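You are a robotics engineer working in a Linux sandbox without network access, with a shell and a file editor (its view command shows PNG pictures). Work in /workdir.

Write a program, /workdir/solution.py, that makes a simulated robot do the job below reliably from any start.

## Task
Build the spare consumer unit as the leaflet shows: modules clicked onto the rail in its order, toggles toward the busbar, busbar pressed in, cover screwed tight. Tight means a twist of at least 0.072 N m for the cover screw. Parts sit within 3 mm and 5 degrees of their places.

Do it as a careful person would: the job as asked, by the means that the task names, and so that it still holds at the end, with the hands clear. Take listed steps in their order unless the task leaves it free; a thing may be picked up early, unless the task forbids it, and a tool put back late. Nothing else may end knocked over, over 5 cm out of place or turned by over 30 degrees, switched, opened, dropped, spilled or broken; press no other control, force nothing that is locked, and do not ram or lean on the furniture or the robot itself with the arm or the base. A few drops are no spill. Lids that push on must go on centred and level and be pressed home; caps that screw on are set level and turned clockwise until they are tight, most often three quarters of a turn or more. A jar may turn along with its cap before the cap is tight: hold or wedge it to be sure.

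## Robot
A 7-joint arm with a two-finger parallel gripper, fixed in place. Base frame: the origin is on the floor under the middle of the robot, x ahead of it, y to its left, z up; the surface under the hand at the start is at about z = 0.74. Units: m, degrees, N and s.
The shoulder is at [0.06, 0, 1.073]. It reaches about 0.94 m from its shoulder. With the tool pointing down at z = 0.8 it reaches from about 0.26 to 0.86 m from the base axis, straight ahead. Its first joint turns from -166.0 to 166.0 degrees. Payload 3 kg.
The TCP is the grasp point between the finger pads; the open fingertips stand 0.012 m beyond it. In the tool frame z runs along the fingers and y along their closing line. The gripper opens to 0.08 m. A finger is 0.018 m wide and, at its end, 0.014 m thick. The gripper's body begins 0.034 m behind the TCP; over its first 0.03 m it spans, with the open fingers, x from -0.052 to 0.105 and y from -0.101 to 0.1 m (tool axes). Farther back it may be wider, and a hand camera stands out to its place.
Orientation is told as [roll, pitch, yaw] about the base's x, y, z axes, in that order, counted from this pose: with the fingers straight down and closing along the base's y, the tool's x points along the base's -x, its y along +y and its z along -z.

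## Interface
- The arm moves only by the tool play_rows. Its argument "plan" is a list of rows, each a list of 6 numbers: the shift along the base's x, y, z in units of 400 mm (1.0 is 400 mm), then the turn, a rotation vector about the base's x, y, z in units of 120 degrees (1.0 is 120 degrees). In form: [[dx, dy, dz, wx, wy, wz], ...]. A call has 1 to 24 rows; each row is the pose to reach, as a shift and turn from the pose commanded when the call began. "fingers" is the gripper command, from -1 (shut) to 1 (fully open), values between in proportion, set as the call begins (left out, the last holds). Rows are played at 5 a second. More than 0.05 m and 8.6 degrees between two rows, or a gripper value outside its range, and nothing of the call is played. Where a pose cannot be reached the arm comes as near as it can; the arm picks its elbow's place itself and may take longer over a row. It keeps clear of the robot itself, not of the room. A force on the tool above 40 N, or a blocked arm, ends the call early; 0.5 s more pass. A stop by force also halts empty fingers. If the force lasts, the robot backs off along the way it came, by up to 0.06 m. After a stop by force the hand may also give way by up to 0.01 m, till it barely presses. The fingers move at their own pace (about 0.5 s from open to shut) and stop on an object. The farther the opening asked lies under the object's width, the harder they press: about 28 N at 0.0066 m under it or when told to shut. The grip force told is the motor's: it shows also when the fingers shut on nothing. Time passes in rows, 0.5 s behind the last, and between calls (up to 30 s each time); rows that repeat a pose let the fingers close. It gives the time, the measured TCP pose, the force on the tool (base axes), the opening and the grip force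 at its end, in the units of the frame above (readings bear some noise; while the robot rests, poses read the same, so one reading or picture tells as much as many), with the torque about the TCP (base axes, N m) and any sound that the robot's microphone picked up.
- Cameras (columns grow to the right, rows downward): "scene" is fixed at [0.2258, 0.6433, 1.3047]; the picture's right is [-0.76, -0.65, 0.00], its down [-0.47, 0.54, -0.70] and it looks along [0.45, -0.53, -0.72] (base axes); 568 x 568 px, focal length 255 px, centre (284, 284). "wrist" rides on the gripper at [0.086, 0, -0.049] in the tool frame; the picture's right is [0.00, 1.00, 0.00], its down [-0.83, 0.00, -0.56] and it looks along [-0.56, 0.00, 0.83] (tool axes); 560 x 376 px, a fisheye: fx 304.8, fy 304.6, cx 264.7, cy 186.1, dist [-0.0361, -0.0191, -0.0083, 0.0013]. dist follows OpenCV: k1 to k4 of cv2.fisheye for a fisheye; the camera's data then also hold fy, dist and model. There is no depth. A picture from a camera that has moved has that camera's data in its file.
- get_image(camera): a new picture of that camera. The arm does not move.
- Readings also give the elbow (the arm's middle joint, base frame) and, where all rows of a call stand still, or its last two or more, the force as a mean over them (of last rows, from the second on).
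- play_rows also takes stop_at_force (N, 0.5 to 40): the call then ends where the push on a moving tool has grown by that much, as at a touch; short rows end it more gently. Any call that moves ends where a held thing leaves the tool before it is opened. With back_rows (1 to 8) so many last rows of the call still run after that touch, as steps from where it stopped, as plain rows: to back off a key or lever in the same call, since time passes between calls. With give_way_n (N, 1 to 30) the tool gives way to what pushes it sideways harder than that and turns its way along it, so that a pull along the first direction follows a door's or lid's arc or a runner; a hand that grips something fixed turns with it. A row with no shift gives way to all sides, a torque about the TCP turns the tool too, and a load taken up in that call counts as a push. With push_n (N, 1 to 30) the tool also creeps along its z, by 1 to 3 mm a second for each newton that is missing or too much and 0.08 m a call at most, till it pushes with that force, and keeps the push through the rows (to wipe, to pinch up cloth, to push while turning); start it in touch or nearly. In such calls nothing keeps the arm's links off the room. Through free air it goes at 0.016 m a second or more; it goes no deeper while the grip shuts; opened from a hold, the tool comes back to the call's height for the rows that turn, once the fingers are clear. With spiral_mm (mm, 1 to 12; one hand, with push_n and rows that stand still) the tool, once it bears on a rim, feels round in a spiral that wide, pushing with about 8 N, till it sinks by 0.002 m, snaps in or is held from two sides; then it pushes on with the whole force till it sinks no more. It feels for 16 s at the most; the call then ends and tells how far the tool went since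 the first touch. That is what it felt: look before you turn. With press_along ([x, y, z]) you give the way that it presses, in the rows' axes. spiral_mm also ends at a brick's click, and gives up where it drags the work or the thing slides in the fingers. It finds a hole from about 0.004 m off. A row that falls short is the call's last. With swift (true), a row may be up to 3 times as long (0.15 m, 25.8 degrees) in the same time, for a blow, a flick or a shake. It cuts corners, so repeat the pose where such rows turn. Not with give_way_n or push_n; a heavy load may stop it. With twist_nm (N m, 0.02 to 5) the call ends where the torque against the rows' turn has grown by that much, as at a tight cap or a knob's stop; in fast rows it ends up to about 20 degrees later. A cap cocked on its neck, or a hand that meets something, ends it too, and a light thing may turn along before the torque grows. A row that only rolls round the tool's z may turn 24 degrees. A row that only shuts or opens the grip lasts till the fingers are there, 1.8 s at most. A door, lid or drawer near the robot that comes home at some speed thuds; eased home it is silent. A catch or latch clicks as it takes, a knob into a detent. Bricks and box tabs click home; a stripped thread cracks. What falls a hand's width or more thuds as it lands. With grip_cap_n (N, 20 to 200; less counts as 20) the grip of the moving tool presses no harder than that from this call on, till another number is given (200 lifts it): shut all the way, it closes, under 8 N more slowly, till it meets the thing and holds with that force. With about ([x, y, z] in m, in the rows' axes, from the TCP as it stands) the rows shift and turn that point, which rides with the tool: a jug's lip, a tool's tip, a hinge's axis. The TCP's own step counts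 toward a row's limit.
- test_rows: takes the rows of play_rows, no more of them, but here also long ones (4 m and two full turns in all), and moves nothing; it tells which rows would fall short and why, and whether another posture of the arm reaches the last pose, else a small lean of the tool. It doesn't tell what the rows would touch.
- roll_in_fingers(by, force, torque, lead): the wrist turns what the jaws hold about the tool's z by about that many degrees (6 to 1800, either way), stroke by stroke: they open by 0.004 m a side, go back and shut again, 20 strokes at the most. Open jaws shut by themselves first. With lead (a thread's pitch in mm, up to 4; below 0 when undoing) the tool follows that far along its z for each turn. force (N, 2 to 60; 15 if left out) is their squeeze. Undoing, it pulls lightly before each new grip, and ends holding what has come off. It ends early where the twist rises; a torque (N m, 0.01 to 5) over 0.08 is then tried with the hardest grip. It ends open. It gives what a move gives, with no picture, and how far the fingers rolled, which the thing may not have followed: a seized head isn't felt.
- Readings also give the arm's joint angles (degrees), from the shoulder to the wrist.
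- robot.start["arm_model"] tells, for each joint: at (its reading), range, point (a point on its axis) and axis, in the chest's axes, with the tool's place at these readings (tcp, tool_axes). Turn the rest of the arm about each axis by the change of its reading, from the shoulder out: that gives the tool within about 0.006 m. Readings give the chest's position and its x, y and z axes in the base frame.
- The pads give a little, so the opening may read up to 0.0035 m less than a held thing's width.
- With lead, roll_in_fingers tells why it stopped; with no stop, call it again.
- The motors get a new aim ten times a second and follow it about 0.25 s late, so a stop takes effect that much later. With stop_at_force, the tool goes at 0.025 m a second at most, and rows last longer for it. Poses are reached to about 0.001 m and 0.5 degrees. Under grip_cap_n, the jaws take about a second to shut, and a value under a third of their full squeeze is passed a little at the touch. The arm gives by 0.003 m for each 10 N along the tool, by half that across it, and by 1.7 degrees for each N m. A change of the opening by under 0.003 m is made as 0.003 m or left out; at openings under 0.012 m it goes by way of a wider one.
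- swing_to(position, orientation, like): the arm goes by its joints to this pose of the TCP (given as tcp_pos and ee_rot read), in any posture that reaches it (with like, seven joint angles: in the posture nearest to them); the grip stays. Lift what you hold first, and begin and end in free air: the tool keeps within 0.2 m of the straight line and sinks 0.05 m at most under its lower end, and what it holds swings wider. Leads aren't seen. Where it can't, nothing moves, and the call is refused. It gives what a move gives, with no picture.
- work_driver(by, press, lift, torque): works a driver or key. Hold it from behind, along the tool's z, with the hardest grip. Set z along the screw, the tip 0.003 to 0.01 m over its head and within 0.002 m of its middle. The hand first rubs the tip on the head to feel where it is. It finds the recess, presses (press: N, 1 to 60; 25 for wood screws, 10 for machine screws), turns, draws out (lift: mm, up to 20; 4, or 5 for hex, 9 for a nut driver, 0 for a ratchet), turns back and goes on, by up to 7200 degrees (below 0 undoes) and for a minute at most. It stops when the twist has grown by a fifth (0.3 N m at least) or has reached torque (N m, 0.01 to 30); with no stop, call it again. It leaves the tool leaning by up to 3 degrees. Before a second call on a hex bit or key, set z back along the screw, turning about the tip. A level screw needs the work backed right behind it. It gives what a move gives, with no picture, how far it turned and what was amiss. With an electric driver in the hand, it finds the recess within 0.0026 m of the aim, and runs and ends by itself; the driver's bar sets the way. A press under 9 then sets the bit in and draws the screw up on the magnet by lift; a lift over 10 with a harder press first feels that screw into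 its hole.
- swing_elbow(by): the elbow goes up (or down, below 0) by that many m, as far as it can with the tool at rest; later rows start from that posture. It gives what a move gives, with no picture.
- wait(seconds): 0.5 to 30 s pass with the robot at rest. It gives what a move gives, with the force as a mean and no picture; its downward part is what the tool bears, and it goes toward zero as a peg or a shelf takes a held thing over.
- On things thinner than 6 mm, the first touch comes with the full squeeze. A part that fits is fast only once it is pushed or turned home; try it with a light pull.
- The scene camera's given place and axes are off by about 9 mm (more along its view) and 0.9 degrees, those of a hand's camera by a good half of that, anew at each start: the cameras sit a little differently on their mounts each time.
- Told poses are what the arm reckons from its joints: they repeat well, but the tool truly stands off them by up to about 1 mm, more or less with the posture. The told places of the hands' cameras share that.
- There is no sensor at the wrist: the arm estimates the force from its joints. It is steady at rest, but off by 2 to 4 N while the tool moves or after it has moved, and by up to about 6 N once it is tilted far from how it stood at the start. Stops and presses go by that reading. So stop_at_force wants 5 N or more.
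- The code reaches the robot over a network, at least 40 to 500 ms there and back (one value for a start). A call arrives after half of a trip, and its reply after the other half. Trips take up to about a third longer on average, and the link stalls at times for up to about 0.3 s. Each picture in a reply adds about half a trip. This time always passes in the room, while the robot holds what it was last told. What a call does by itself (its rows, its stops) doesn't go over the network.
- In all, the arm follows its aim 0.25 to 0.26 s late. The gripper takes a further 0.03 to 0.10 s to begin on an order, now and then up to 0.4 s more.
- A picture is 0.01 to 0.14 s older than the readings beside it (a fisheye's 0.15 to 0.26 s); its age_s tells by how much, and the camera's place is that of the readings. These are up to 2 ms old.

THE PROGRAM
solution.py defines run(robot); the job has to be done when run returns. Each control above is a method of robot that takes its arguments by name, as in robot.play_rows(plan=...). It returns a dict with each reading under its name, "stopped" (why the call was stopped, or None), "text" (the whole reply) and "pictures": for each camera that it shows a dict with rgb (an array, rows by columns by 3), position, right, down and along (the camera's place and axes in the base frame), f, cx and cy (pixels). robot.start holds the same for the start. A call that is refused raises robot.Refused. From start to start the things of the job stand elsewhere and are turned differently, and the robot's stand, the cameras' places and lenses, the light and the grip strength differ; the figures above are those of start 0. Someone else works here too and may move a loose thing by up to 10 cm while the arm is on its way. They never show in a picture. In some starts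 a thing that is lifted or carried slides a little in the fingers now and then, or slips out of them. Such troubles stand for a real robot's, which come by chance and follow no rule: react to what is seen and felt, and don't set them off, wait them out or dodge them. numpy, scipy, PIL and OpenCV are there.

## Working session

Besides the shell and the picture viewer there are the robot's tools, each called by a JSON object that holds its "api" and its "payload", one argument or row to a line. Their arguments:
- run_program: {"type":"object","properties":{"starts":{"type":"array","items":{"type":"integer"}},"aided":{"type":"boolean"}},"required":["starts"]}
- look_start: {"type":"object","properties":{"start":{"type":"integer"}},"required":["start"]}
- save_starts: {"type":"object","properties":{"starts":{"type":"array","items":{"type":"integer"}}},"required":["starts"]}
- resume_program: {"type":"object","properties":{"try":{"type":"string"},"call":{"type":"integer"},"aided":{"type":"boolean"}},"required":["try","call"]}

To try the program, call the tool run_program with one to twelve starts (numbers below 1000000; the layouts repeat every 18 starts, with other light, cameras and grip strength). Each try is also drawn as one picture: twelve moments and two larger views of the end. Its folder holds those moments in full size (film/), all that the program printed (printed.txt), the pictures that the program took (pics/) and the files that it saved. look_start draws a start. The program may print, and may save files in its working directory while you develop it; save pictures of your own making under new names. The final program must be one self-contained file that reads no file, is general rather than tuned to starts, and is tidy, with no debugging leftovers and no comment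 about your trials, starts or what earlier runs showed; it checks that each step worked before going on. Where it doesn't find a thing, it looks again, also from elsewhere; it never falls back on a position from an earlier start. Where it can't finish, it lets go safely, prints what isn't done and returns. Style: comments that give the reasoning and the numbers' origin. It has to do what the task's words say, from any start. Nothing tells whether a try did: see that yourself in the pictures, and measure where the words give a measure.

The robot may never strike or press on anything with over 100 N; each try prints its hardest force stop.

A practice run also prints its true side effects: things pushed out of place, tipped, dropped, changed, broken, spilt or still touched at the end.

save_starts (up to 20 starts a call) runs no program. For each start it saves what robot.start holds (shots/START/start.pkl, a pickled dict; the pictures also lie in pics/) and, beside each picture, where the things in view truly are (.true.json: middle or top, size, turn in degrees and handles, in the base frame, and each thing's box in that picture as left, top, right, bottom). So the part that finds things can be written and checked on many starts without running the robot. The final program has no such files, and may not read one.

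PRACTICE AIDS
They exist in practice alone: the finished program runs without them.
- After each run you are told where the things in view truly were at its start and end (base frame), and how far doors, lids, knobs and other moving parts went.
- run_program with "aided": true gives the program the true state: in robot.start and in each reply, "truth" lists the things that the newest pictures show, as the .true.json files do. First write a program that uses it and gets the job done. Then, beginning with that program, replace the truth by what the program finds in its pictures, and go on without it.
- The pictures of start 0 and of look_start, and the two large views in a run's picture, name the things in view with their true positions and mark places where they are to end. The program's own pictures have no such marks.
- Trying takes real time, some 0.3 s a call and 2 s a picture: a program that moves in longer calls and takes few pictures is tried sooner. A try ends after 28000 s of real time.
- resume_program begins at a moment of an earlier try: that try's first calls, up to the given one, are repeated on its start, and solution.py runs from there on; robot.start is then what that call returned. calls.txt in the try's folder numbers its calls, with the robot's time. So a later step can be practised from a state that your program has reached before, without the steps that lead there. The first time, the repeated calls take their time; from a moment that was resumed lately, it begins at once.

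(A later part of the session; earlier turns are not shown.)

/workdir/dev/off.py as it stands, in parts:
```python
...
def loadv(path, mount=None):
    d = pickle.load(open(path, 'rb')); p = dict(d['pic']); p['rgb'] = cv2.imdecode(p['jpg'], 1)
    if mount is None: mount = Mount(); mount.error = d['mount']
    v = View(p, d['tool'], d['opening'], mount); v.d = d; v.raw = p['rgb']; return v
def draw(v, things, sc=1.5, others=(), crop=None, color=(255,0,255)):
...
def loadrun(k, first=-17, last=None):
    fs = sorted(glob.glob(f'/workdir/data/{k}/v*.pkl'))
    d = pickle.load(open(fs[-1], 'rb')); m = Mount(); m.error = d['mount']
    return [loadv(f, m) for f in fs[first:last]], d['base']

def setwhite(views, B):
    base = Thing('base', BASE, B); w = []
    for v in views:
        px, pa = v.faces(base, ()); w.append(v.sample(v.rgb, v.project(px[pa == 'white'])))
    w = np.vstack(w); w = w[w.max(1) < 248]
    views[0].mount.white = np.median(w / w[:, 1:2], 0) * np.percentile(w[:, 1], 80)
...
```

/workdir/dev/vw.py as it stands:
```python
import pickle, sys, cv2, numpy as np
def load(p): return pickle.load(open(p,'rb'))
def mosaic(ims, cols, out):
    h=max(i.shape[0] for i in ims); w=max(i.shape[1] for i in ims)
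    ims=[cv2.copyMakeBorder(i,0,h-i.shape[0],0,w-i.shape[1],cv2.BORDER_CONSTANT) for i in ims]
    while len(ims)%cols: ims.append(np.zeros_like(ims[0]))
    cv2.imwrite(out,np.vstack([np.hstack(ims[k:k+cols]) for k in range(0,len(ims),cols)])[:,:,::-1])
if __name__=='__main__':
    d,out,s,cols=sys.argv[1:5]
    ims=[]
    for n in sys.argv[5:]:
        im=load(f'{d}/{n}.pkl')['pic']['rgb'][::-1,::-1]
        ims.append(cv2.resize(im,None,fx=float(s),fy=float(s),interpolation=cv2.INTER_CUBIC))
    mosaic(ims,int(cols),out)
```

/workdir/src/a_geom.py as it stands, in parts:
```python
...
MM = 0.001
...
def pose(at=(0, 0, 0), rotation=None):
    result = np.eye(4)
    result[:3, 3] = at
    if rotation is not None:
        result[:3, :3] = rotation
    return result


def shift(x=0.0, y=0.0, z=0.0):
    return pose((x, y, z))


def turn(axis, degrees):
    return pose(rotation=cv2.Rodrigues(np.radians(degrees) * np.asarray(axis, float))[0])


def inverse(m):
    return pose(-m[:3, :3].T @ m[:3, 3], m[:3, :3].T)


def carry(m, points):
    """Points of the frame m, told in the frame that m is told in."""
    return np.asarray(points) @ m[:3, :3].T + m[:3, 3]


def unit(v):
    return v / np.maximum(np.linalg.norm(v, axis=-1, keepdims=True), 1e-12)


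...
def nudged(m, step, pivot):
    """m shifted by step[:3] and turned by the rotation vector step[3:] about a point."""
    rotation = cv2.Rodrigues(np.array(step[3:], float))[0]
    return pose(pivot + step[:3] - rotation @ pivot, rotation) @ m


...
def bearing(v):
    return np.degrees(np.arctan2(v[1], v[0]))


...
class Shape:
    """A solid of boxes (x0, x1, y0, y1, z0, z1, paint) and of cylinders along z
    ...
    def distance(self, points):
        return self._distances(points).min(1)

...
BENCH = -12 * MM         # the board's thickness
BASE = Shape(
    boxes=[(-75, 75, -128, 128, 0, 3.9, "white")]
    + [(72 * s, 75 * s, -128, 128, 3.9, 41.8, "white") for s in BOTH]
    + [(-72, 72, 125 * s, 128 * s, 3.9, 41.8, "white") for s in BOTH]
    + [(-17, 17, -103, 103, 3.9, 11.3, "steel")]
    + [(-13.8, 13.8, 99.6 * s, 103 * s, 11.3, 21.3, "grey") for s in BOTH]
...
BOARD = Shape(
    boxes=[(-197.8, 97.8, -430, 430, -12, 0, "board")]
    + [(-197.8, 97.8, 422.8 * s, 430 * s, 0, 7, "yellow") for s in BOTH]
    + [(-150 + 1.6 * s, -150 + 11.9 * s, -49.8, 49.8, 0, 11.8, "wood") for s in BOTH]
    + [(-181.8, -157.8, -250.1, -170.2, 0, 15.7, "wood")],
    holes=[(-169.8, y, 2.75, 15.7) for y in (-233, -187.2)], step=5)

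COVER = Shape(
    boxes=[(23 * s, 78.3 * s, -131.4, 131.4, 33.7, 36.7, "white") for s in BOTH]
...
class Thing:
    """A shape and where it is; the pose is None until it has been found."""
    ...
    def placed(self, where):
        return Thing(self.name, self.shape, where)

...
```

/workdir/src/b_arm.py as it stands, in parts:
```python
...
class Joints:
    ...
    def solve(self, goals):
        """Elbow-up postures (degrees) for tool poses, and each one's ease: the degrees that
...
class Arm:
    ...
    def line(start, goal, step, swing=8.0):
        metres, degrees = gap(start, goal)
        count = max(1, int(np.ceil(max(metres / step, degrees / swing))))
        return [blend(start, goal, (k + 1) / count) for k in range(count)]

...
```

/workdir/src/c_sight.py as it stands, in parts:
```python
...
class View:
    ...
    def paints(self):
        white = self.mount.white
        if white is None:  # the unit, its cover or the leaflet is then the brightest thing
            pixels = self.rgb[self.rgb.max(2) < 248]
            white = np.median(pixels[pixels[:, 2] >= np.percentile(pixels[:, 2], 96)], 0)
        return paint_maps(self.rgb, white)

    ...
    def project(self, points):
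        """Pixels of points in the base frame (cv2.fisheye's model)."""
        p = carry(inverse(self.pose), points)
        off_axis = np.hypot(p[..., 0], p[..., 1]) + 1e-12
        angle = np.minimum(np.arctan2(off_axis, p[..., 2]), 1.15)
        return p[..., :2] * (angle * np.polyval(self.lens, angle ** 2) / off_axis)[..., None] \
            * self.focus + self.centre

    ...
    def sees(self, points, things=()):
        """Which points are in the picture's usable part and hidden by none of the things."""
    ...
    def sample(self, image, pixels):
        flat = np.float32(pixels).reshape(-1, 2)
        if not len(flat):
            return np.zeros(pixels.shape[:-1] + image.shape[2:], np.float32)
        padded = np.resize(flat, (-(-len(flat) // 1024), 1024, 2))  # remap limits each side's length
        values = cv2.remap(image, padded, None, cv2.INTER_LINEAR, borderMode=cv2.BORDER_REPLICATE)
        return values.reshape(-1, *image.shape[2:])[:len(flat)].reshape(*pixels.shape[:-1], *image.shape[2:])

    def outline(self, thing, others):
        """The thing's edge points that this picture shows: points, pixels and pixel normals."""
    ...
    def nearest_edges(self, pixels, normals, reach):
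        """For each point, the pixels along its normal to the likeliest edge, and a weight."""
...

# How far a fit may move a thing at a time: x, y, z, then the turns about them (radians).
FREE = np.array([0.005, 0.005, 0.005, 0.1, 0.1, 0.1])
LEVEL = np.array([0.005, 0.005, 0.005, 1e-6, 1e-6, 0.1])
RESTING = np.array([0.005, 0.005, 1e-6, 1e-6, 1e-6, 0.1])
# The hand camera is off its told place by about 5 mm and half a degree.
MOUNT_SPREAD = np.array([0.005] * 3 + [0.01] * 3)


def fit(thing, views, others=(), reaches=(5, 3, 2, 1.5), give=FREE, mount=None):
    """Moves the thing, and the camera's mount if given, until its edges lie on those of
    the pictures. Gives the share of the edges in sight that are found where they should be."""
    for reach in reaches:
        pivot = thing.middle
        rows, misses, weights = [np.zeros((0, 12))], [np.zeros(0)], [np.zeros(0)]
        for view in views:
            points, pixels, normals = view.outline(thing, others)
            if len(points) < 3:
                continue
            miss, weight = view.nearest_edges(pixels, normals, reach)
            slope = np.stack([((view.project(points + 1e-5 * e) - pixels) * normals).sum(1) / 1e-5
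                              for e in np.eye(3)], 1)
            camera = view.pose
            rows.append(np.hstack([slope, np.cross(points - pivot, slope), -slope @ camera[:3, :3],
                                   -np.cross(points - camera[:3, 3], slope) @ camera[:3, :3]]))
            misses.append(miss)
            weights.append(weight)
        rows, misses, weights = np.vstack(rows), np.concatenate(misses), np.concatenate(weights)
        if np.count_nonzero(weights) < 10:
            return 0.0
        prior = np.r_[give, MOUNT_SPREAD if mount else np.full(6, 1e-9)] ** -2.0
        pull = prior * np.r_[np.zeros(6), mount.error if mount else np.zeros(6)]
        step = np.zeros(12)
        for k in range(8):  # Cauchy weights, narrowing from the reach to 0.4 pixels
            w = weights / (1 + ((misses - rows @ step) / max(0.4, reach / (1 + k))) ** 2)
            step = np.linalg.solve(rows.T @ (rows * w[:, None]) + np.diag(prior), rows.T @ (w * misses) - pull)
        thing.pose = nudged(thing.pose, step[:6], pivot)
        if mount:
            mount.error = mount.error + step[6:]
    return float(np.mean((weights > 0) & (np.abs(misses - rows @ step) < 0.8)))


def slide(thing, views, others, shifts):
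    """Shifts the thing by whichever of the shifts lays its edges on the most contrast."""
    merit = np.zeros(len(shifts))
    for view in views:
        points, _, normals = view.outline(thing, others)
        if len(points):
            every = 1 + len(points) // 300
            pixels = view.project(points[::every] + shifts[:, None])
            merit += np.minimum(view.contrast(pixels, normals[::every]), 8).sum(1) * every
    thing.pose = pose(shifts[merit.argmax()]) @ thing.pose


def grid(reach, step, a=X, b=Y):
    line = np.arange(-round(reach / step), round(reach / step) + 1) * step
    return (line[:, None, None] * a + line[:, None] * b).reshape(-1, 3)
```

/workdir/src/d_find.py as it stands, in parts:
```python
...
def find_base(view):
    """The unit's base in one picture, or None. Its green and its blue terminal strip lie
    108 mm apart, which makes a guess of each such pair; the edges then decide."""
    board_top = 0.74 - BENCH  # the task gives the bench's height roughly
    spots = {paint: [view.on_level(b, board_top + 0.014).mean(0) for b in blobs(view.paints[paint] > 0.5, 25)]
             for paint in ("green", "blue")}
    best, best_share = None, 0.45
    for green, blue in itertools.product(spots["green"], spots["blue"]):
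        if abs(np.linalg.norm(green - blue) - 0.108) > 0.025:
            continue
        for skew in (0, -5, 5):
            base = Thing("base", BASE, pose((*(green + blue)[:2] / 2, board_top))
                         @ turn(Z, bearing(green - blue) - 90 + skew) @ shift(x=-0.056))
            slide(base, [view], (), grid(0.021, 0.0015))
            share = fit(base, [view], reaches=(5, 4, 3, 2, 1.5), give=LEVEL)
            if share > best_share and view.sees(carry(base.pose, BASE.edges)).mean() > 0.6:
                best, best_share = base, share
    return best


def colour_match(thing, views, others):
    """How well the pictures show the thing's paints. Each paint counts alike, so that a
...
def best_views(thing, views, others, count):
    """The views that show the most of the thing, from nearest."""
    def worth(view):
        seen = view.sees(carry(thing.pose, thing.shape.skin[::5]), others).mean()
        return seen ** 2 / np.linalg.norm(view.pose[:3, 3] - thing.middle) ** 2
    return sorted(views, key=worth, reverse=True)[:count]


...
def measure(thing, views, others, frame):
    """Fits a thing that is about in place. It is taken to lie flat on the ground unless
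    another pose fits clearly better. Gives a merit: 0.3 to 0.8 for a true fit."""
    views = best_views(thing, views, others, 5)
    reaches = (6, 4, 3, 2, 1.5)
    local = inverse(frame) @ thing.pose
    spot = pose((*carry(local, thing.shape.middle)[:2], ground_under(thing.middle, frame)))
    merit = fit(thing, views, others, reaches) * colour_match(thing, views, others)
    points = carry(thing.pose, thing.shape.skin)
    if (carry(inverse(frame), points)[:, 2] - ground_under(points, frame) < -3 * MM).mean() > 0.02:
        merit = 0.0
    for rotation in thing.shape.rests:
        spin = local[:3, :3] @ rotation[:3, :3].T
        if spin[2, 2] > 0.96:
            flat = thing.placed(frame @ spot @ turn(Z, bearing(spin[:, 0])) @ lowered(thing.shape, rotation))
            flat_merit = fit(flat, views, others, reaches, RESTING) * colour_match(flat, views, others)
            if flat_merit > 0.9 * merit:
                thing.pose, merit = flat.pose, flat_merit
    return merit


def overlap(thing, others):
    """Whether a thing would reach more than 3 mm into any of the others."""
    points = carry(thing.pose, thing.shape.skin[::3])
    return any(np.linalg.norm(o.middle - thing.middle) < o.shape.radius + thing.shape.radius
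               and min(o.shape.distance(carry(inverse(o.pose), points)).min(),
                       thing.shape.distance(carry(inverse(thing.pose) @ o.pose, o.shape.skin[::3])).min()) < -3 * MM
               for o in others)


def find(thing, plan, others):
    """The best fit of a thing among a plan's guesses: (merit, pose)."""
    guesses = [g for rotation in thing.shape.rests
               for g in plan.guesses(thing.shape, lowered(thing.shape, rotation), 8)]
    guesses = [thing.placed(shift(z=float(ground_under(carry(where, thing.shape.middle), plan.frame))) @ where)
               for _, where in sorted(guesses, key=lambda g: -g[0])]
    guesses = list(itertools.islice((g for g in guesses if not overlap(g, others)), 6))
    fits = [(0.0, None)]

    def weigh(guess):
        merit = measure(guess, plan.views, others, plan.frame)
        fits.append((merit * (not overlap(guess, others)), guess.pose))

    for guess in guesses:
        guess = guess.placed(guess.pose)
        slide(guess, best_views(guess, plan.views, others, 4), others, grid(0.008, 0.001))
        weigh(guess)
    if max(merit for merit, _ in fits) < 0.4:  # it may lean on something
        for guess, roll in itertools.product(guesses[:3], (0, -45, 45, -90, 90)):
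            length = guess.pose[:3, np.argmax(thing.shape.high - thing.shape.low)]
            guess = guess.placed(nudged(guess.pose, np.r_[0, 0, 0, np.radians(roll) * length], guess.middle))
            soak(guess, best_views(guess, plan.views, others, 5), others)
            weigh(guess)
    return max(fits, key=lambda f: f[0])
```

```bash
cd /workdir && cat > /tmp/a.py <<'E'
from off import *
import re
src=open('/workdir/src/a_geom.py').read()
def parts(sh):
    n=len(sh.boxes)
    return [(*(b.ravel()/MM),p) for b,p in zip(sh.boxes,sh.paints)],[(*(c/MM),p) for c,p in zip(sh.cylinders,sh.paints[n:])],list(sh.holes/MM)
a,b=parts(BASE),parts(BOARD)
FIX=Shape(a[0]+b[0],a[1]+b[1],a[2]+b[2],step=4)
for k in map(int,sys.argv[1:]):
    views,B=loadrun(k,-17,-1); m=views[0].mount; e0=m.error.copy()
    th=pickle.load(open(f'/workdir/data/things{k}.pkl','rb'))
    f=Thing('f',FIX,B)
    s0=fit(f.placed(B),views,reaches=(2,),give=np.full(6,1e-6))
    s=fit(f,views,reaches=(5,4,3,2,2,1.5,1.5),give=LEVEL,mount=m)
    print(k,round(s0,2),round(s,2),B[:3,3].round(4),f.pose[:3,3].round(4),round(bearing(B[:3,0]),2),round(bearing(f.pose[:3,0]),2),(e0*1000).round(1),(m.error*1000).round(1))
E
export OMP_NUM_THREADS=1; (./o /tmp/a.py 0 1 2 3 4 5 6 7 8 > /tmp/o1 &  ./o /tmp/a.py 9 10 11 12 13 15 16 17 > /tmp/o2; wait); cat /tmp/o1 /tmp/o2
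```

```text
0 0.61 0.71 [0.5985 0.2503 0.7526] [0.5985 0.2503 0.7526] 0.24 -0.09 [ -1.1  -3.7   0.2   2.8   5.4 -10.3] [-0.6 -3.7  0.1  2.8  3.2 -5.2]
1 0.73 0.75 [0.3519 0.5637 0.7521] [0.3519 0.5637 0.7522] 45.06 44.97 [-4.9 -9.3  2.6  0.1 -0.1 -6.8] [-4.6 -9.4  2.5 -0.3 -0.7 -5.6]
2 0.6 0.74 [0.3514 0.4939 0.753 ] [0.3515 0.4939 0.7528] 44.59 44.95 [ 5.8  0.5 -6.4  3.9 -0.6 -5.2] [  5.2   0.4  -6.1   3.8   1.5 -11.2]
3 0.65 0.71 [0.5982 0.1997 0.7532] [0.5982 0.1997 0.7532] -0.19 0.03 [ 0.8 -3.2  6.7  3.5 -5.9  6. ] [ 0.5 -3.1  6.7  3.8 -4.3  2.3]
4 0.71 0.78 [0.3523 0.4934 0.7523] [0.3524 0.4933 0.7523] 44.74 44.94 [ 4.3  3.9  4.6  7.5 -4.1 -2.3] [ 4.1  4.   4.5  7.9 -3.2 -5.8]
5 0.55 0.69 [0.5982 0.1999 0.7527] [0.5981 0.1999 0.753 ] -0.57 -0.01 [-1.9  1.9 -1.9 -0.7  4.6  1.1] [-2.5  1.9 -2.3 -1.3  7.2 -8.5]
6 0.67 0.72 [ 0.565  -0.2811  0.7526] [ 0.565  -0.2812  0.7524] -45.18 -45.02 [ 2.4  1.4 -1.1  3.1 -5.8 11.1] [ 1.9  1.2 -1.   2.7 -3.5  8.5]
7 0.72 0.79 [0.3523 0.5643 0.7524] [0.3523 0.5643 0.7527] 44.84 45.01 [  2.3   0.3 -10.1   3.5   8.2  -0.6] [  2.4   0.1 -10.3   2.4   8.   -3.7]
8 0.66 0.69 [0.3521 0.5641 0.7531] [0.3521 0.5641 0.753 ] 44.84 44.97 [  5.3  -2.1  -4.3 -11.4  10.7  -5.9] [  5.   -2.2  -4.2 -11.3  11.6  -8.2]
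9 0.55 0.71 [0.4231 0.5642 0.7539] [0.4232 0.5642 0.7537] 45.54 44.96 [ 3.5  3.7  4.6 -1.6  4.8 -3.5] [ 4.3  3.9  4.8 -0.5  1.2  5.6]
10 0.65 0.76 [0.5983 0.2    0.7521] [0.5982 0.2    0.7524] -0.32 -0.03 [ 0.5  4.3 -2.9 -3.2  8.3  6.3] [ 0.5  4.2 -3.2 -4.3  8.9  1.1]
11 0.75 0.77 [0.3875 0.5286 0.7527] [0.3875 0.5285 0.753 ] 45.15 45.02 [ 3.1  0.1  5.3  2.1  3.  -5.9] [ 3.7  0.3  4.9  2.4  1.1 -4.3]
12 0.67 0.72 [0.6477 0.2506 0.7527] [0.6477 0.2506 0.7526] 0.17 -0.04 [-2.9 -0.5  2.2  0.4 -8.2 -5.5] [ -2.3  -0.2   2.3   1.6 -10.9  -2.8]
13 0.69 0.71 [0.4235 0.563  0.7531] [0.4235 0.563  0.7531] 44.83 44.92 [-0.8  3.7  2.3  2.8 -1.9 -1.1] [-1.   3.8  2.3  3.5 -0.8 -2.7]
15 0.55 0.75 [0.3881 0.529  0.7531] [0.3882 0.529  0.7529] 44.36 45.02 [  1.9  -2.1  -3.3   6.6 -10.9   9.4] [ 1.  -2.1 -3.2  6.8 -7.5 -1.9]
16 0.65 0.73 [0.3163 0.5285 0.7522] [0.3163 0.5285 0.7522] 44.72 44.93 [ 2.3 -0.6  1.  -1.4  2.4 11.8] [ 2.4 -0.7  0.9 -1.8  1.7  7.5]
17 0.71 0.73 [0.5641 0.4934 0.752 ] [0.5641 0.4934 0.7522] 44.97 44.93 [-4.5  1.6  0.2 -4.2  0.  -8. ] [-4.4  1.6 -0.  -4.9 -0.4 -7.6]
```

```bash
cd /workdir && cat > /tmp/a.py <<'E'
from off import *
ims=[]
for k in (0,2,6,9,12,17):
    views,B=loadrun(k,-17,None)
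    xs,ys=np.arange(.45,-.35,-.002),np.arange(.7,-.7,-.002)
    P=carry(B,np.stack(np.meshgrid(xs,ys,[-.012],indexing='ij'),-1).reshape(-1,3))
    best=np.zeros(len(P)); img=np.zeros((len(P),3))
    for v in views:
        w=unit(v.pose[:3,3]-P)[:,2]*v.sees(P); s=w>best
        img[s]=v.sample(v.rgb,v.project(P[s])); best[s]=w[s]
    im=np.uint8(img.reshape(len(xs),len(ys),3))
    for x in np.arange(-.3,.41,.1): cv2.line(im,(0,int((.45-x)/.002)),(700,int((.45-x)/.002)),(0,255,255),1)
    for y in np.arange(-.6,.61,.2): cv2.line(im,(int((.7-y)/.002),0),(int((.7-y)/.002),400),(0,255,255),1)
    ims.append(im)
mosaic(ims,2,'/workdir/pics/a.png')
E
./o /tmp/a.py
```

```text
(no output)
```

View /workdir/pics/a.png

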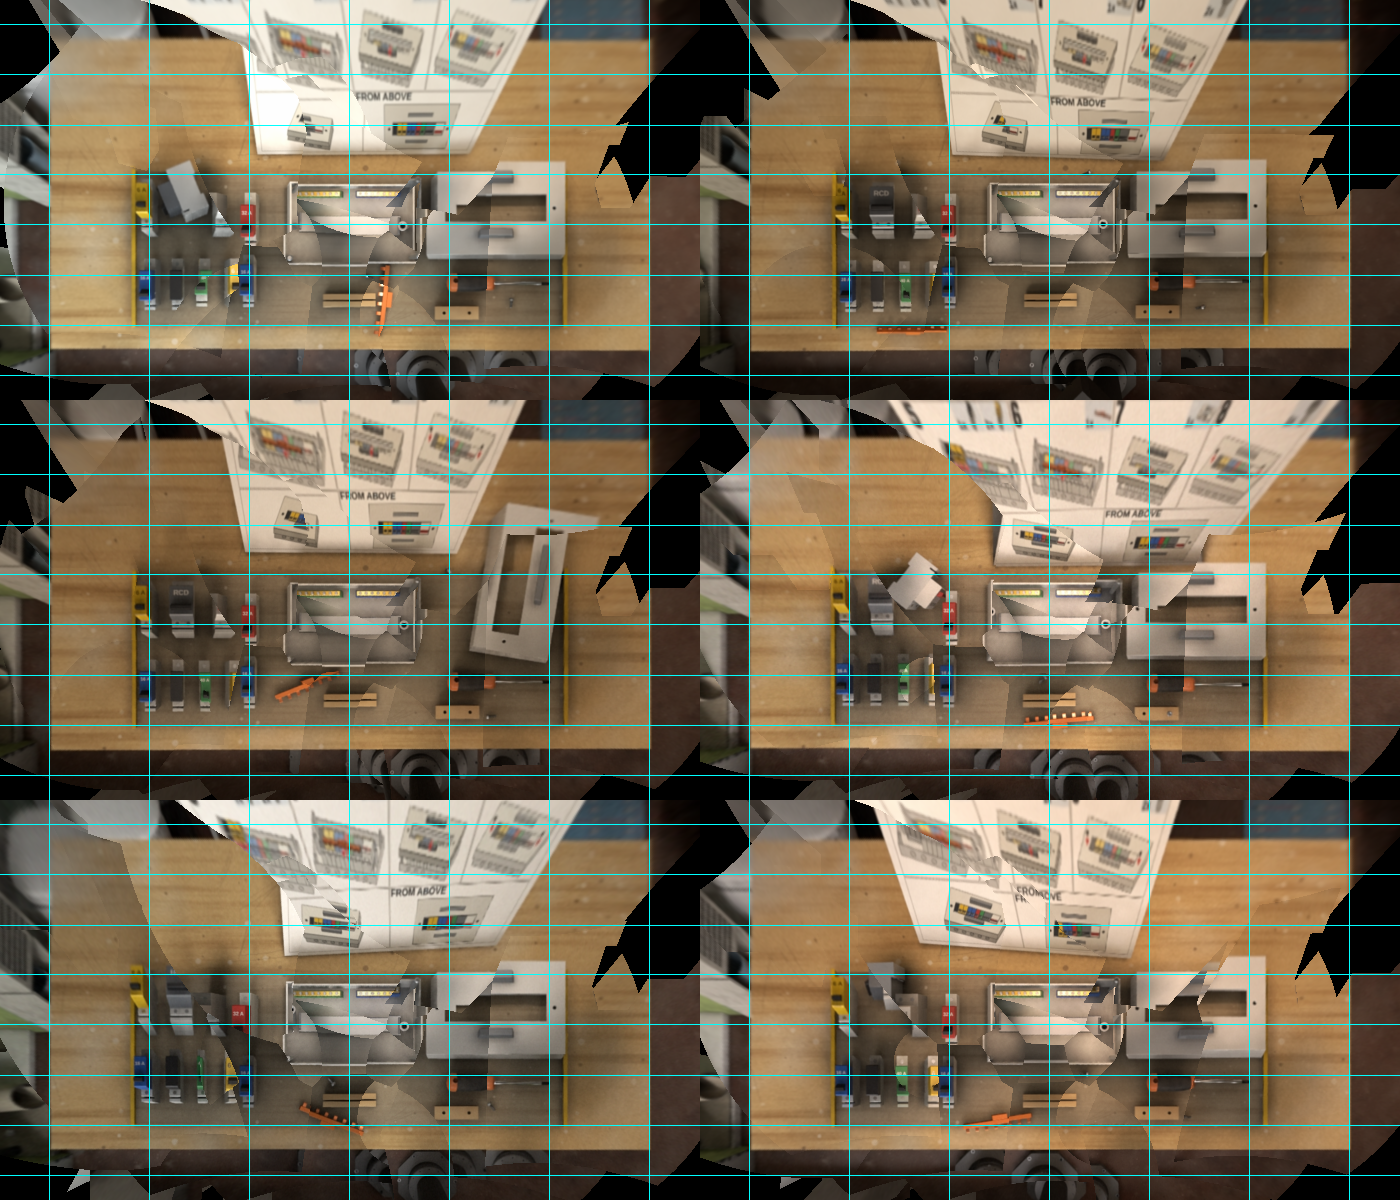

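```bash
cd /workdir && python3 - <<'E'
import cv2,glob,numpy as np
fs=sorted(glob.glob('runs/004_start10/film/*.png'))
print(len(fs),cv2.imread(fs[0]).shape)
ims=[cv2.imread(f) for f in fs]
ims=[cv2.resize(i,None,fx=.7,fy=.7,interpolation=cv2.INTER_AREA) for i in ims]
cv2.imwrite('pics/a.png',np.vstack([np.hstack(ims[k:k+4]) for k in (0,4,8)]))
E
```

```text
12 (400, 640, 3)
```

View /workdir/pics/a.png

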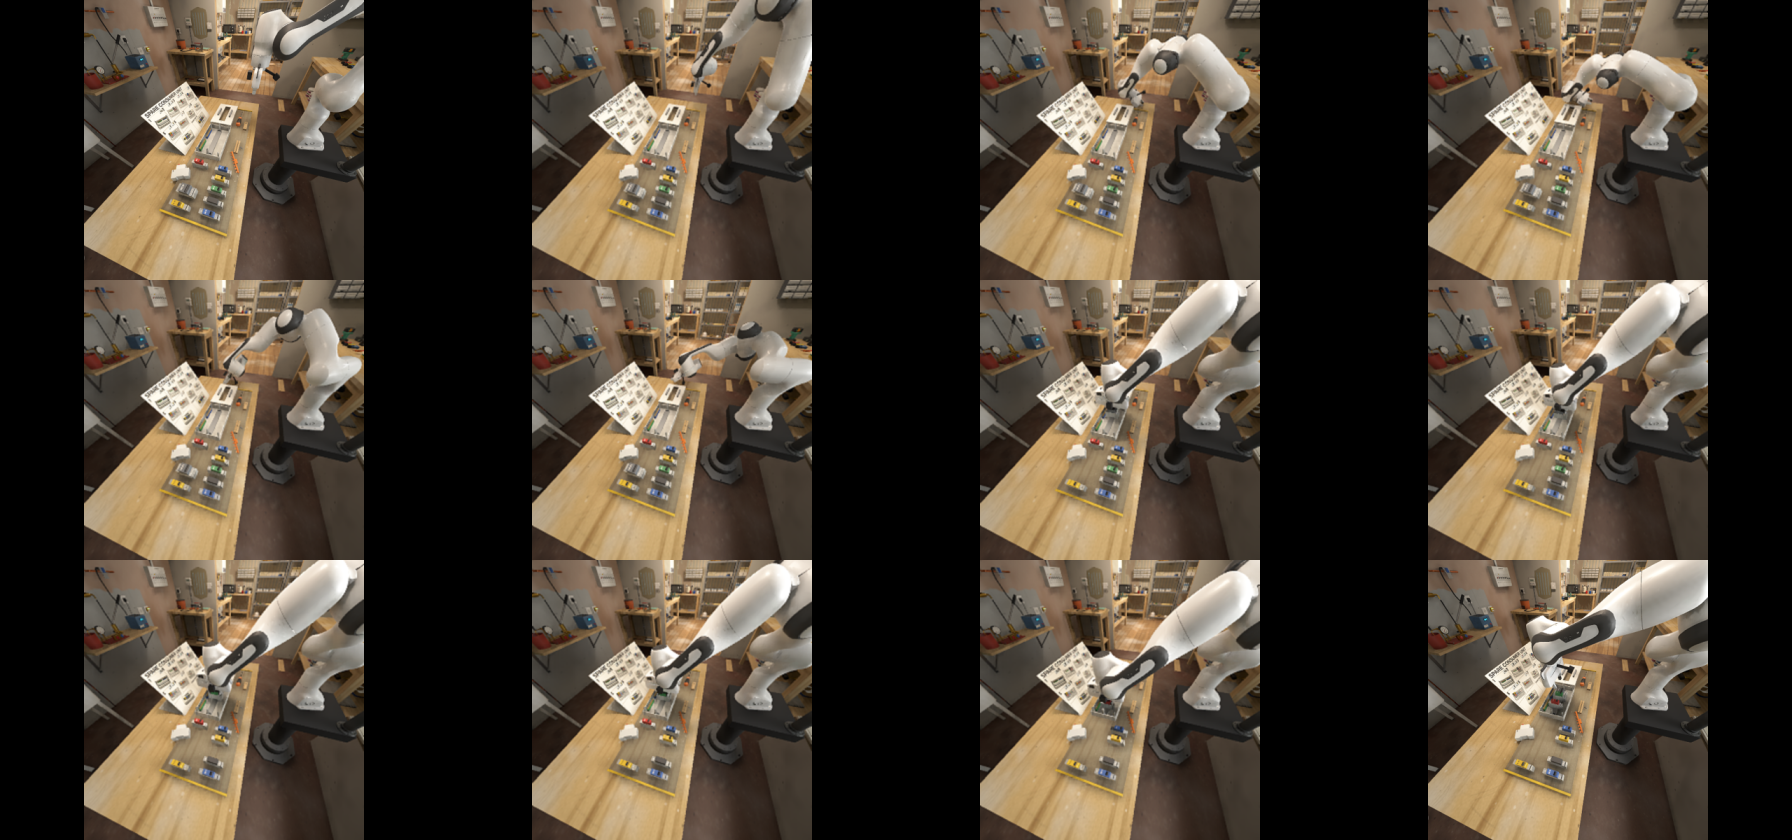

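```bash
cd /workdir && python3 - <<'E'
import cv2,glob,numpy as np,json,pickle,sys
sys.path.insert(0,'dev')
ims=[]
for k in (0,1,3,5,7,8,10,16):
    s=pickle.load(open(f'shots/{k}/start.pkl','rb')); p=s['pictures']['scene']
    d=np.array(s['tcp_pos'])+[0,0,.05]-p['position']; z=d@p['along']
    u,v=int(p['cx']+p['f']*(d@p['right'])/z),int(p['cy']+p['f']*(d@p['down'])/z)
    im=cv2.copyMakeBorder(p['rgb'],70,70,70,70,cv2.BORDER_CONSTANT)[max(v,0):v+140,max(u,0):u+140]
    print(k,round(z,2),u,v)
    if im.size: ims.append(cv2.resize(im,(420,420),interpolation=cv2.INTER_CUBIC))
from vw import mosaic
mosaic(ims,4,'pics/a.png')
E
```

```text
0 0.61 356 170
1 0.2 264 99
3 0.36 511 87
5 0.54 426 151
7 0.48 219 149
8 0.42 244 154
10 0.59 351 157
16 0.41 334 119
```

View /workdir/pics/a.png

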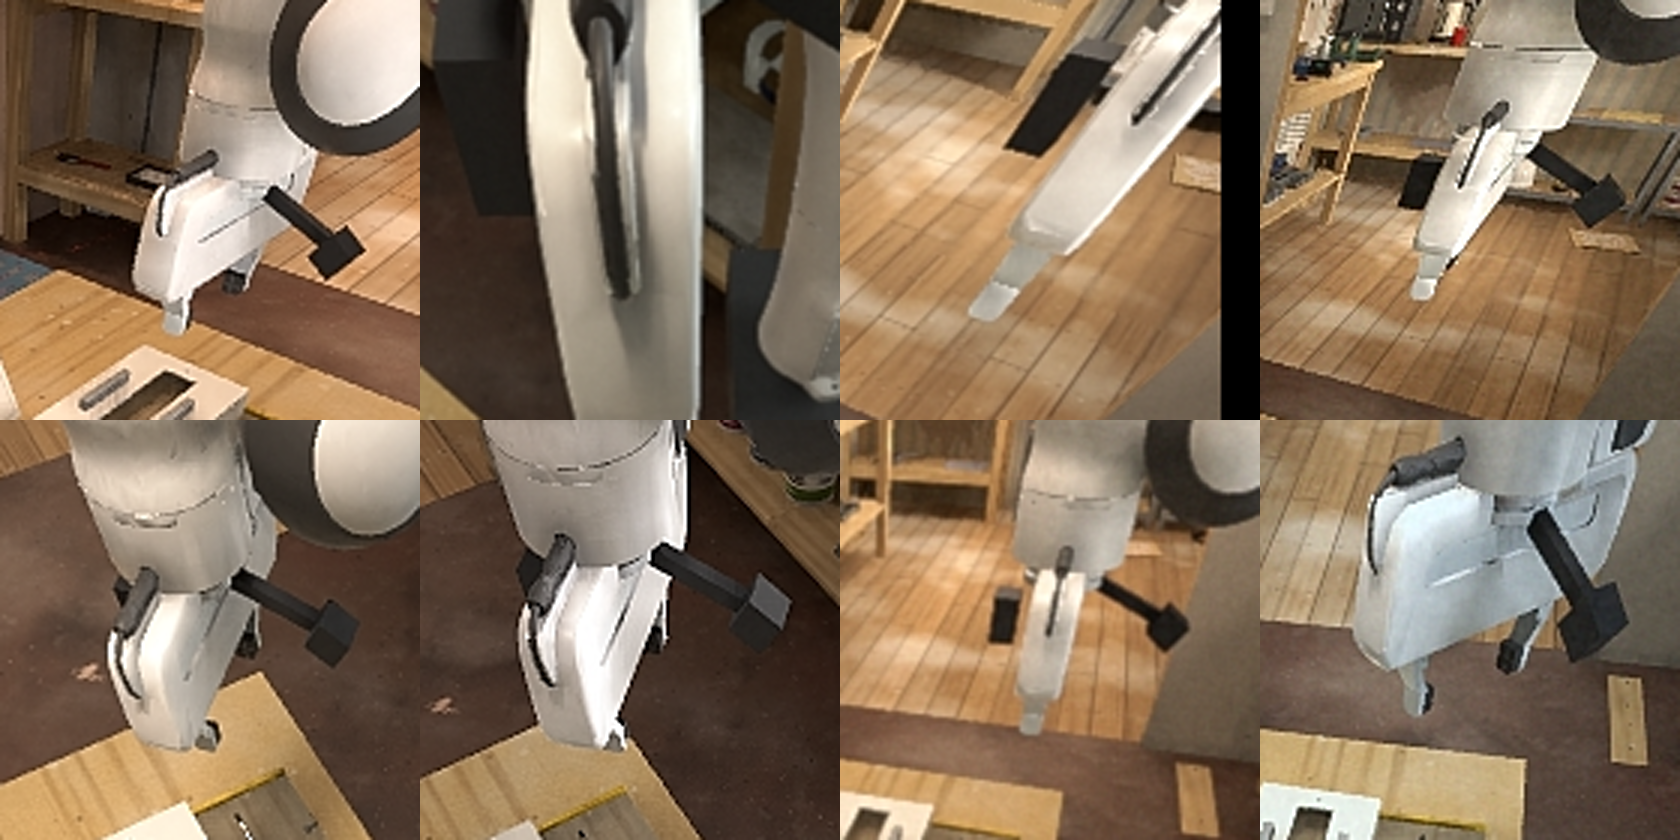

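```bash
cd /workdir && cat > /tmp/a.py <<'E'
from off import *
for k in range(18):
    v=loadv(sorted(glob.glob(f'/workdir/data/{k}/v*.pkl'))[-1]); c=inverse(v.tool)@v.told; c2=inverse(v.tool)@v.pose
    print(k,(c[:3,3]*1000).round(1),c[:3,2].round(2),(c2[:3,3]*1000).round(1),v.focus.round(),v.centre.round())
s=pickle.load(open('/workdir/shots/0/start.pkl','rb')); print(s['arm_model'])
E
./o /tmp/a.py
```

```text
0 [ 85.2   0.2 -49. ] [-0.56  0.    0.83] [ 88.2  -0.9 -46.7] [305. 305.] [265. 186.]
1 [ 86.5  -0.1 -49.5] [-0.56 -0.    0.83] [ 92.7  -5.1 -42.1] [305. 305.] [265. 186.]
2 [ 85.8   0.5 -49.1] [-0.56  0.    0.83] [ 89.    6.3 -54.7] [305. 305.] [265. 186.]
3 [ 86.2  -0.6 -49.2] [-0.56 -0.    0.83] [ 85.    0.2 -41.8] [305. 305.] [265. 186.]
4 [ 86.3   0.3 -49.1] [-0.56  0.    0.83] [ 80.4   4.6 -47.5] [305. 305.] [265. 186.]
5 [ 85.9  -0.4 -49.5] [-0.56 -0.    0.83] [ 85.5  -2.3 -52.2] [305. 305.] [265. 186.]
6 [ 85.6   0.1 -49.2] [-0.56  0.    0.83] [ 85.1   2.5 -50.9] [305. 305.] [265. 186.]
7 [ 85.5   0.  -49.1] [-0.56  0.    0.83] [ 90.9   2.3 -57.6] [305. 305.] [265. 186.]
8 [ 85.7   0.1 -49.1] [-0.56 -0.    0.83] [ 89.8   5.4 -51.5] [305. 305.] [265. 186.]
9 [ 86.4   0.2 -49.2] [-0.56 -0.    0.83] [ 80.8   3.7 -47.4] [305. 305.] [265. 186.]
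10 [ 85.4  -0.4 -49.5] [-0.56  0.    0.83] [ 83.4   0.2 -54.4] [305. 305.] [265. 186.]
11 [ 86.4  -0.4 -49.2] [-0.56  0.    0.83] [ 83.4   2.8 -44.9] [305. 305.] [265. 186.]
12 [ 85.9   0.3 -48.8] [-0.56  0.    0.83] [ 85.1  -2.6 -46.8] [305. 305.] [265. 186.]
13 [ 86.3  -0.4 -49.3] [-0.56 -0.    0.83] [ 82.   -1.1 -49.5] [305. 305.] [265. 186.]
14 [ 86.2   0.7 -49.5] [-0.56  0.    0.83] [ 86.2   0.7 -49.5] [305. 305.] [265. 186.]
15 [ 85.5  -0.3 -49.2] [-0.56 -0.    0.83] [ 89.1   1.6 -50.7] [305. 305.] [265. 186.]
16 [ 86.2   0.3 -49.5] [-0.56  0.    0.83] [ 86.2   2.5 -48.3] [305. 305.] [265. 186.]
17 [ 85.8   0.4 -49. ] [-0.56 -0.    0.83] [ 84.4  -4.2 -49.8] [305. 305.] [265. 186.]
{'at': [6.32, -12.68, 1.57, 143.31, 0.43, 49.41, 7.57], 'range': [[-164.0, 164.0], [-99.0, 99.0], [-164.0, 164.0], [6.0, 174.0], [-164.0, 164.0], [-33.0, 179.0], [-209.0, 119.0]], 'point': [[0.06, 0.0, 0.0], [0.06, 0.0, 0.0], [-0.0089, -0.0076, 0.3083], [0.0708, 0.0035, 0.3264], [0.4128, 0.0496, 0.1389], [0.4128, 0.0496, 0.1389], [0.5, 0.0611, 0.0319]], 'axis': [[0.0, 0.0, 1.0], [-0.1102, 0.9939, 0.0], [-0.2181, -0.0242, 0.9756], [-0.1368, 0.9906, -0.006], [0.7523, 0.0999, -0.6512], [-0.1319, 0.9913, -0.0003], [-0.0007, -0.0004, -1.0]], 'slides': [False, False, False, False, False, False, False], 'tcp': [0.4999, 0.0611, -0.0681], 'tool_axes': [[-1.0, -0.0002, 0.0007], [-0.0002, 1.0, -0.0004], [-0.0007, -0.0004, -1.0]]}
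```

```bash
cd /workdir && python3 - <<'E'
s=open('src/c_sight.py').read()
i=s.index('# How far a fit may move'); j=s.index('def slide(')
s=s[:i]+'''# How far a fit may move a thing at a time: x, y, z, then the turns about them (radians).
FREE = np.array([0.005, 0.005, 0.005, 0.1, 0.1, 0.1])
LEVEL = np.array([0.005, 0.005, 0.005, 1e-6, 1e-6, 0.1])
RESTING = np.array([0.005, 0.005, 1e-6, 1e-6, 1e-6, 0.1])
# The hand camera is off its told place by about 5 mm and half a degree.
MOUNT_SPREAD = np.array([0.005] * 3 + [0.01] * 3)


def fit(things, views, others=(), reaches=(5, 3, 2, 1.5), give=FREE, axes=np.eye(3), mount=None):
    """Moves the things as one, and the camera's mount if given, until their edges lie on
    those of the pictures; reaches are the pixels within which each round seeks an edge, and
    give is told along the axes. Gives the share of the edges in sight that were found."""
    for reach in reaches:
        pivot = things[0].middle
        rows, misses, weights = [np.zeros((0, 12))], [np.zeros(0)], [np.zeros(0)]
        for view, thing in itertools.product(views, things):
            points, pixels, normals = view.outline(thing, [t for t in (*things, *others) if t is not thing])
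            if len(points) < 3:
                continue
            miss, weight = view.nearest_edges(pixels, normals, reach)
            slope = np.stack([((view.project(points + 1e-5 * e) - pixels) * normals).sum(1) / 1e-5
                              for e in np.eye(3)], 1)
            camera = view.pose
            rows.append(np.hstack([slope @ axes, np.cross(points - pivot, slope) @ axes, -slope @ camera[:3, :3],
                                   -np.cross(points - camera[:3, 3], slope) @ camera[:3, :3]]))
            misses.append(miss)
            weights.append(weight)
        rows, misses, weights = np.vstack(rows), np.concatenate(misses), np.concatenate(weights)
        if np.count_nonzero(weights) < 10:
            return 0.0
        prior = np.r_[give, MOUNT_SPREAD if mount else np.full(6, 1e-9)] ** -2.0
        pull = prior * np.r_[np.zeros(6), mount.error if mount else np.zeros(6)]
        step = np.zeros(12)
        for k in range(8):  # Cauchy weights, narrowing from the reach to 0.4 pixels
            w = weights / (1 + ((misses - rows @ step) / max(0.4, reach / (1 + k))) ** 2)
            step = np.linalg.solve(rows.T @ (rows * w[:, None]) + np.diag(prior), rows.T @ (w * misses) - pull)
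        for thing in things:
            thing.pose = nudged(thing.pose, np.r_[axes @ step[:3], axes @ step[3:6]], pivot)
        if mount:
            mount.error = mount.error + step[6:]
    return float(np.mean((weights > 0) & (np.abs(misses - rows @ step) < 0.8)))


'''+s[j:]
open('src/c_sight.py','w').write(s)

s=open('src/d_find.py').read()
s=s.replace("fit(base, [view]","fit([base], [view]").replace("fit(thing, views","fit([thing], views").replace("fit(flat, views","fit([flat], views")
i=s.index('def overlap('); j=s.index('def find(')
s=s[:i]+'''def overlap(thing, others):
    """Whether a thing would reach more than about 3 mm into any of the others."""
    def enters(a, b):
        core = a.shape.skin[::3] - 2 * MM * a.shape.normals[::3]
        return b.shape.distance(carry(inverse(b.pose) @ a.pose, core)).min() < -1.5 * MM

    return any(np.linalg.norm(o.middle - thing.middle) < o.shape.radius + thing.shape.radius
               and (enters(thing, o) or enters(o, thing)) for o in others)


'''+s[j:]
s=s.replace('''    guesses = list(itertools.islice((g for g in guesses if not overlap(g, others)), 6))
''','''    # A guess that is off by a little may reach into a neighbour; one that is the neighbour
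    # has its middle there.
    guesses = [g for g in guesses if all(o.shape.distance(carry(inverse(o.pose), [g.middle]))[0] > -3 * MM
                                         for o in others if o.shape is not BOARD)][:6]
''')
s+='''

def find_leaflet(views, others, frame):
    """The leaflet leans back on its stand behind the board; the hand has to keep off it."""
    best = (0.0, None)
    views = best_views(Thing("leaflet", LEAFLET, frame @ shift(x=0.15) @ LEAFLET.rests[0]), views, others, 4)
    shifts = grid(1, 1 / 15, 0.04 * frame[:3, 0], 0.045 * frame[:3, 1])
    for yaw, y in itertools.product(range(-8, 9, 4), (-0.09, 0, 0.09)):
        leaflet = Thing("leaflet", LEAFLET, frame @ shift(0.145, y, BENCH) @ turn(Z, yaw) @ LEAFLET.rests[0])
        slide(leaflet, views, others, shifts)
        share = fit([leaflet], views, others, (10, 6, 4, 2, 1.5), RESTING)
        best = max(best, (share * colour_match(leaflet, views, others), leaflet.pose), key=lambda f: f[0])
    return best
'''
open('src/d_find.py','w').write(s)

s=open('src/a_geom.py').read()
s=s.replace('''COVER = Shape(''','''BENCH_TOP = (-0.248, 0.37, -0.6, 0.6)  # x and y, in the board frame

# An A3 sheet on its lower edge, in strips so that its slope shows in a map of heights.
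LEAFLET = Shape([(0, 3, -210, 210, z, z + 11, "white") for z in range(0, 297, 11)], step=6)
LEAFLET.rests = [turn(Y, 27)]

COVER = Shape(''')
open('src/a_geom.py','w').write(s)
E
cat > /tmp/a.py <<'E'
from off import *
ims=[]
for k in (0,9,6,17):
    views,B=loadrun(k,-17,None); setwhite(views[:7],B)
    base,board=Thing('base',BASE,B),Thing('board',BOARD,B)
    fit([base,board],views,give=LEVEL,mount=views[0].mount); B=base.pose
    t=time.time(); m,p=find_leaflet(views,[base,board],B); L=Thing('l',LEAFLET,p)
    print(k,round(m,2),(inverse(B)@p)[:3,3].round(4),round(time.time()-t,1))
    s=fit([L],views,[base,board],(12,8,6,4,2,1.5)); l=inverse(B)@L.pose; print(s,l[:3,3].round(4),np.degrees(np.arccos(l[2,2])))
    ims+=[draw(views[i],[L],1.0,[base,board]) for i in (-1,1,4)]
mosaic(ims,3,'/workdir/pics/a.png')
E
./o /tmp/a.py
```

```text
0 0.6 [ 0.1429 -0.0247 -0.012 ] 1.3
0.9182481751824818 [ 0.1399 -0.0243 -0.0071] 29.611399305435697
9 0.5 [ 0.1202 -0.0946 -0.012 ] 1.3
0.7719054242002782 [ 0.1176 -0.0948 -0.0066] 29.70013214559667
6 0.6 [ 0.1459 -0.0028 -0.012 ] 1.3
0.9280575539568345 [ 0.143  -0.0006 -0.0068] 29.571103519900177
17 0.53 [ 0.1494  0.0498 -0.012 ] 1.3
0.9631578947368421 [ 0.1471  0.0504 -0.0075] 29.065030025833913
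```

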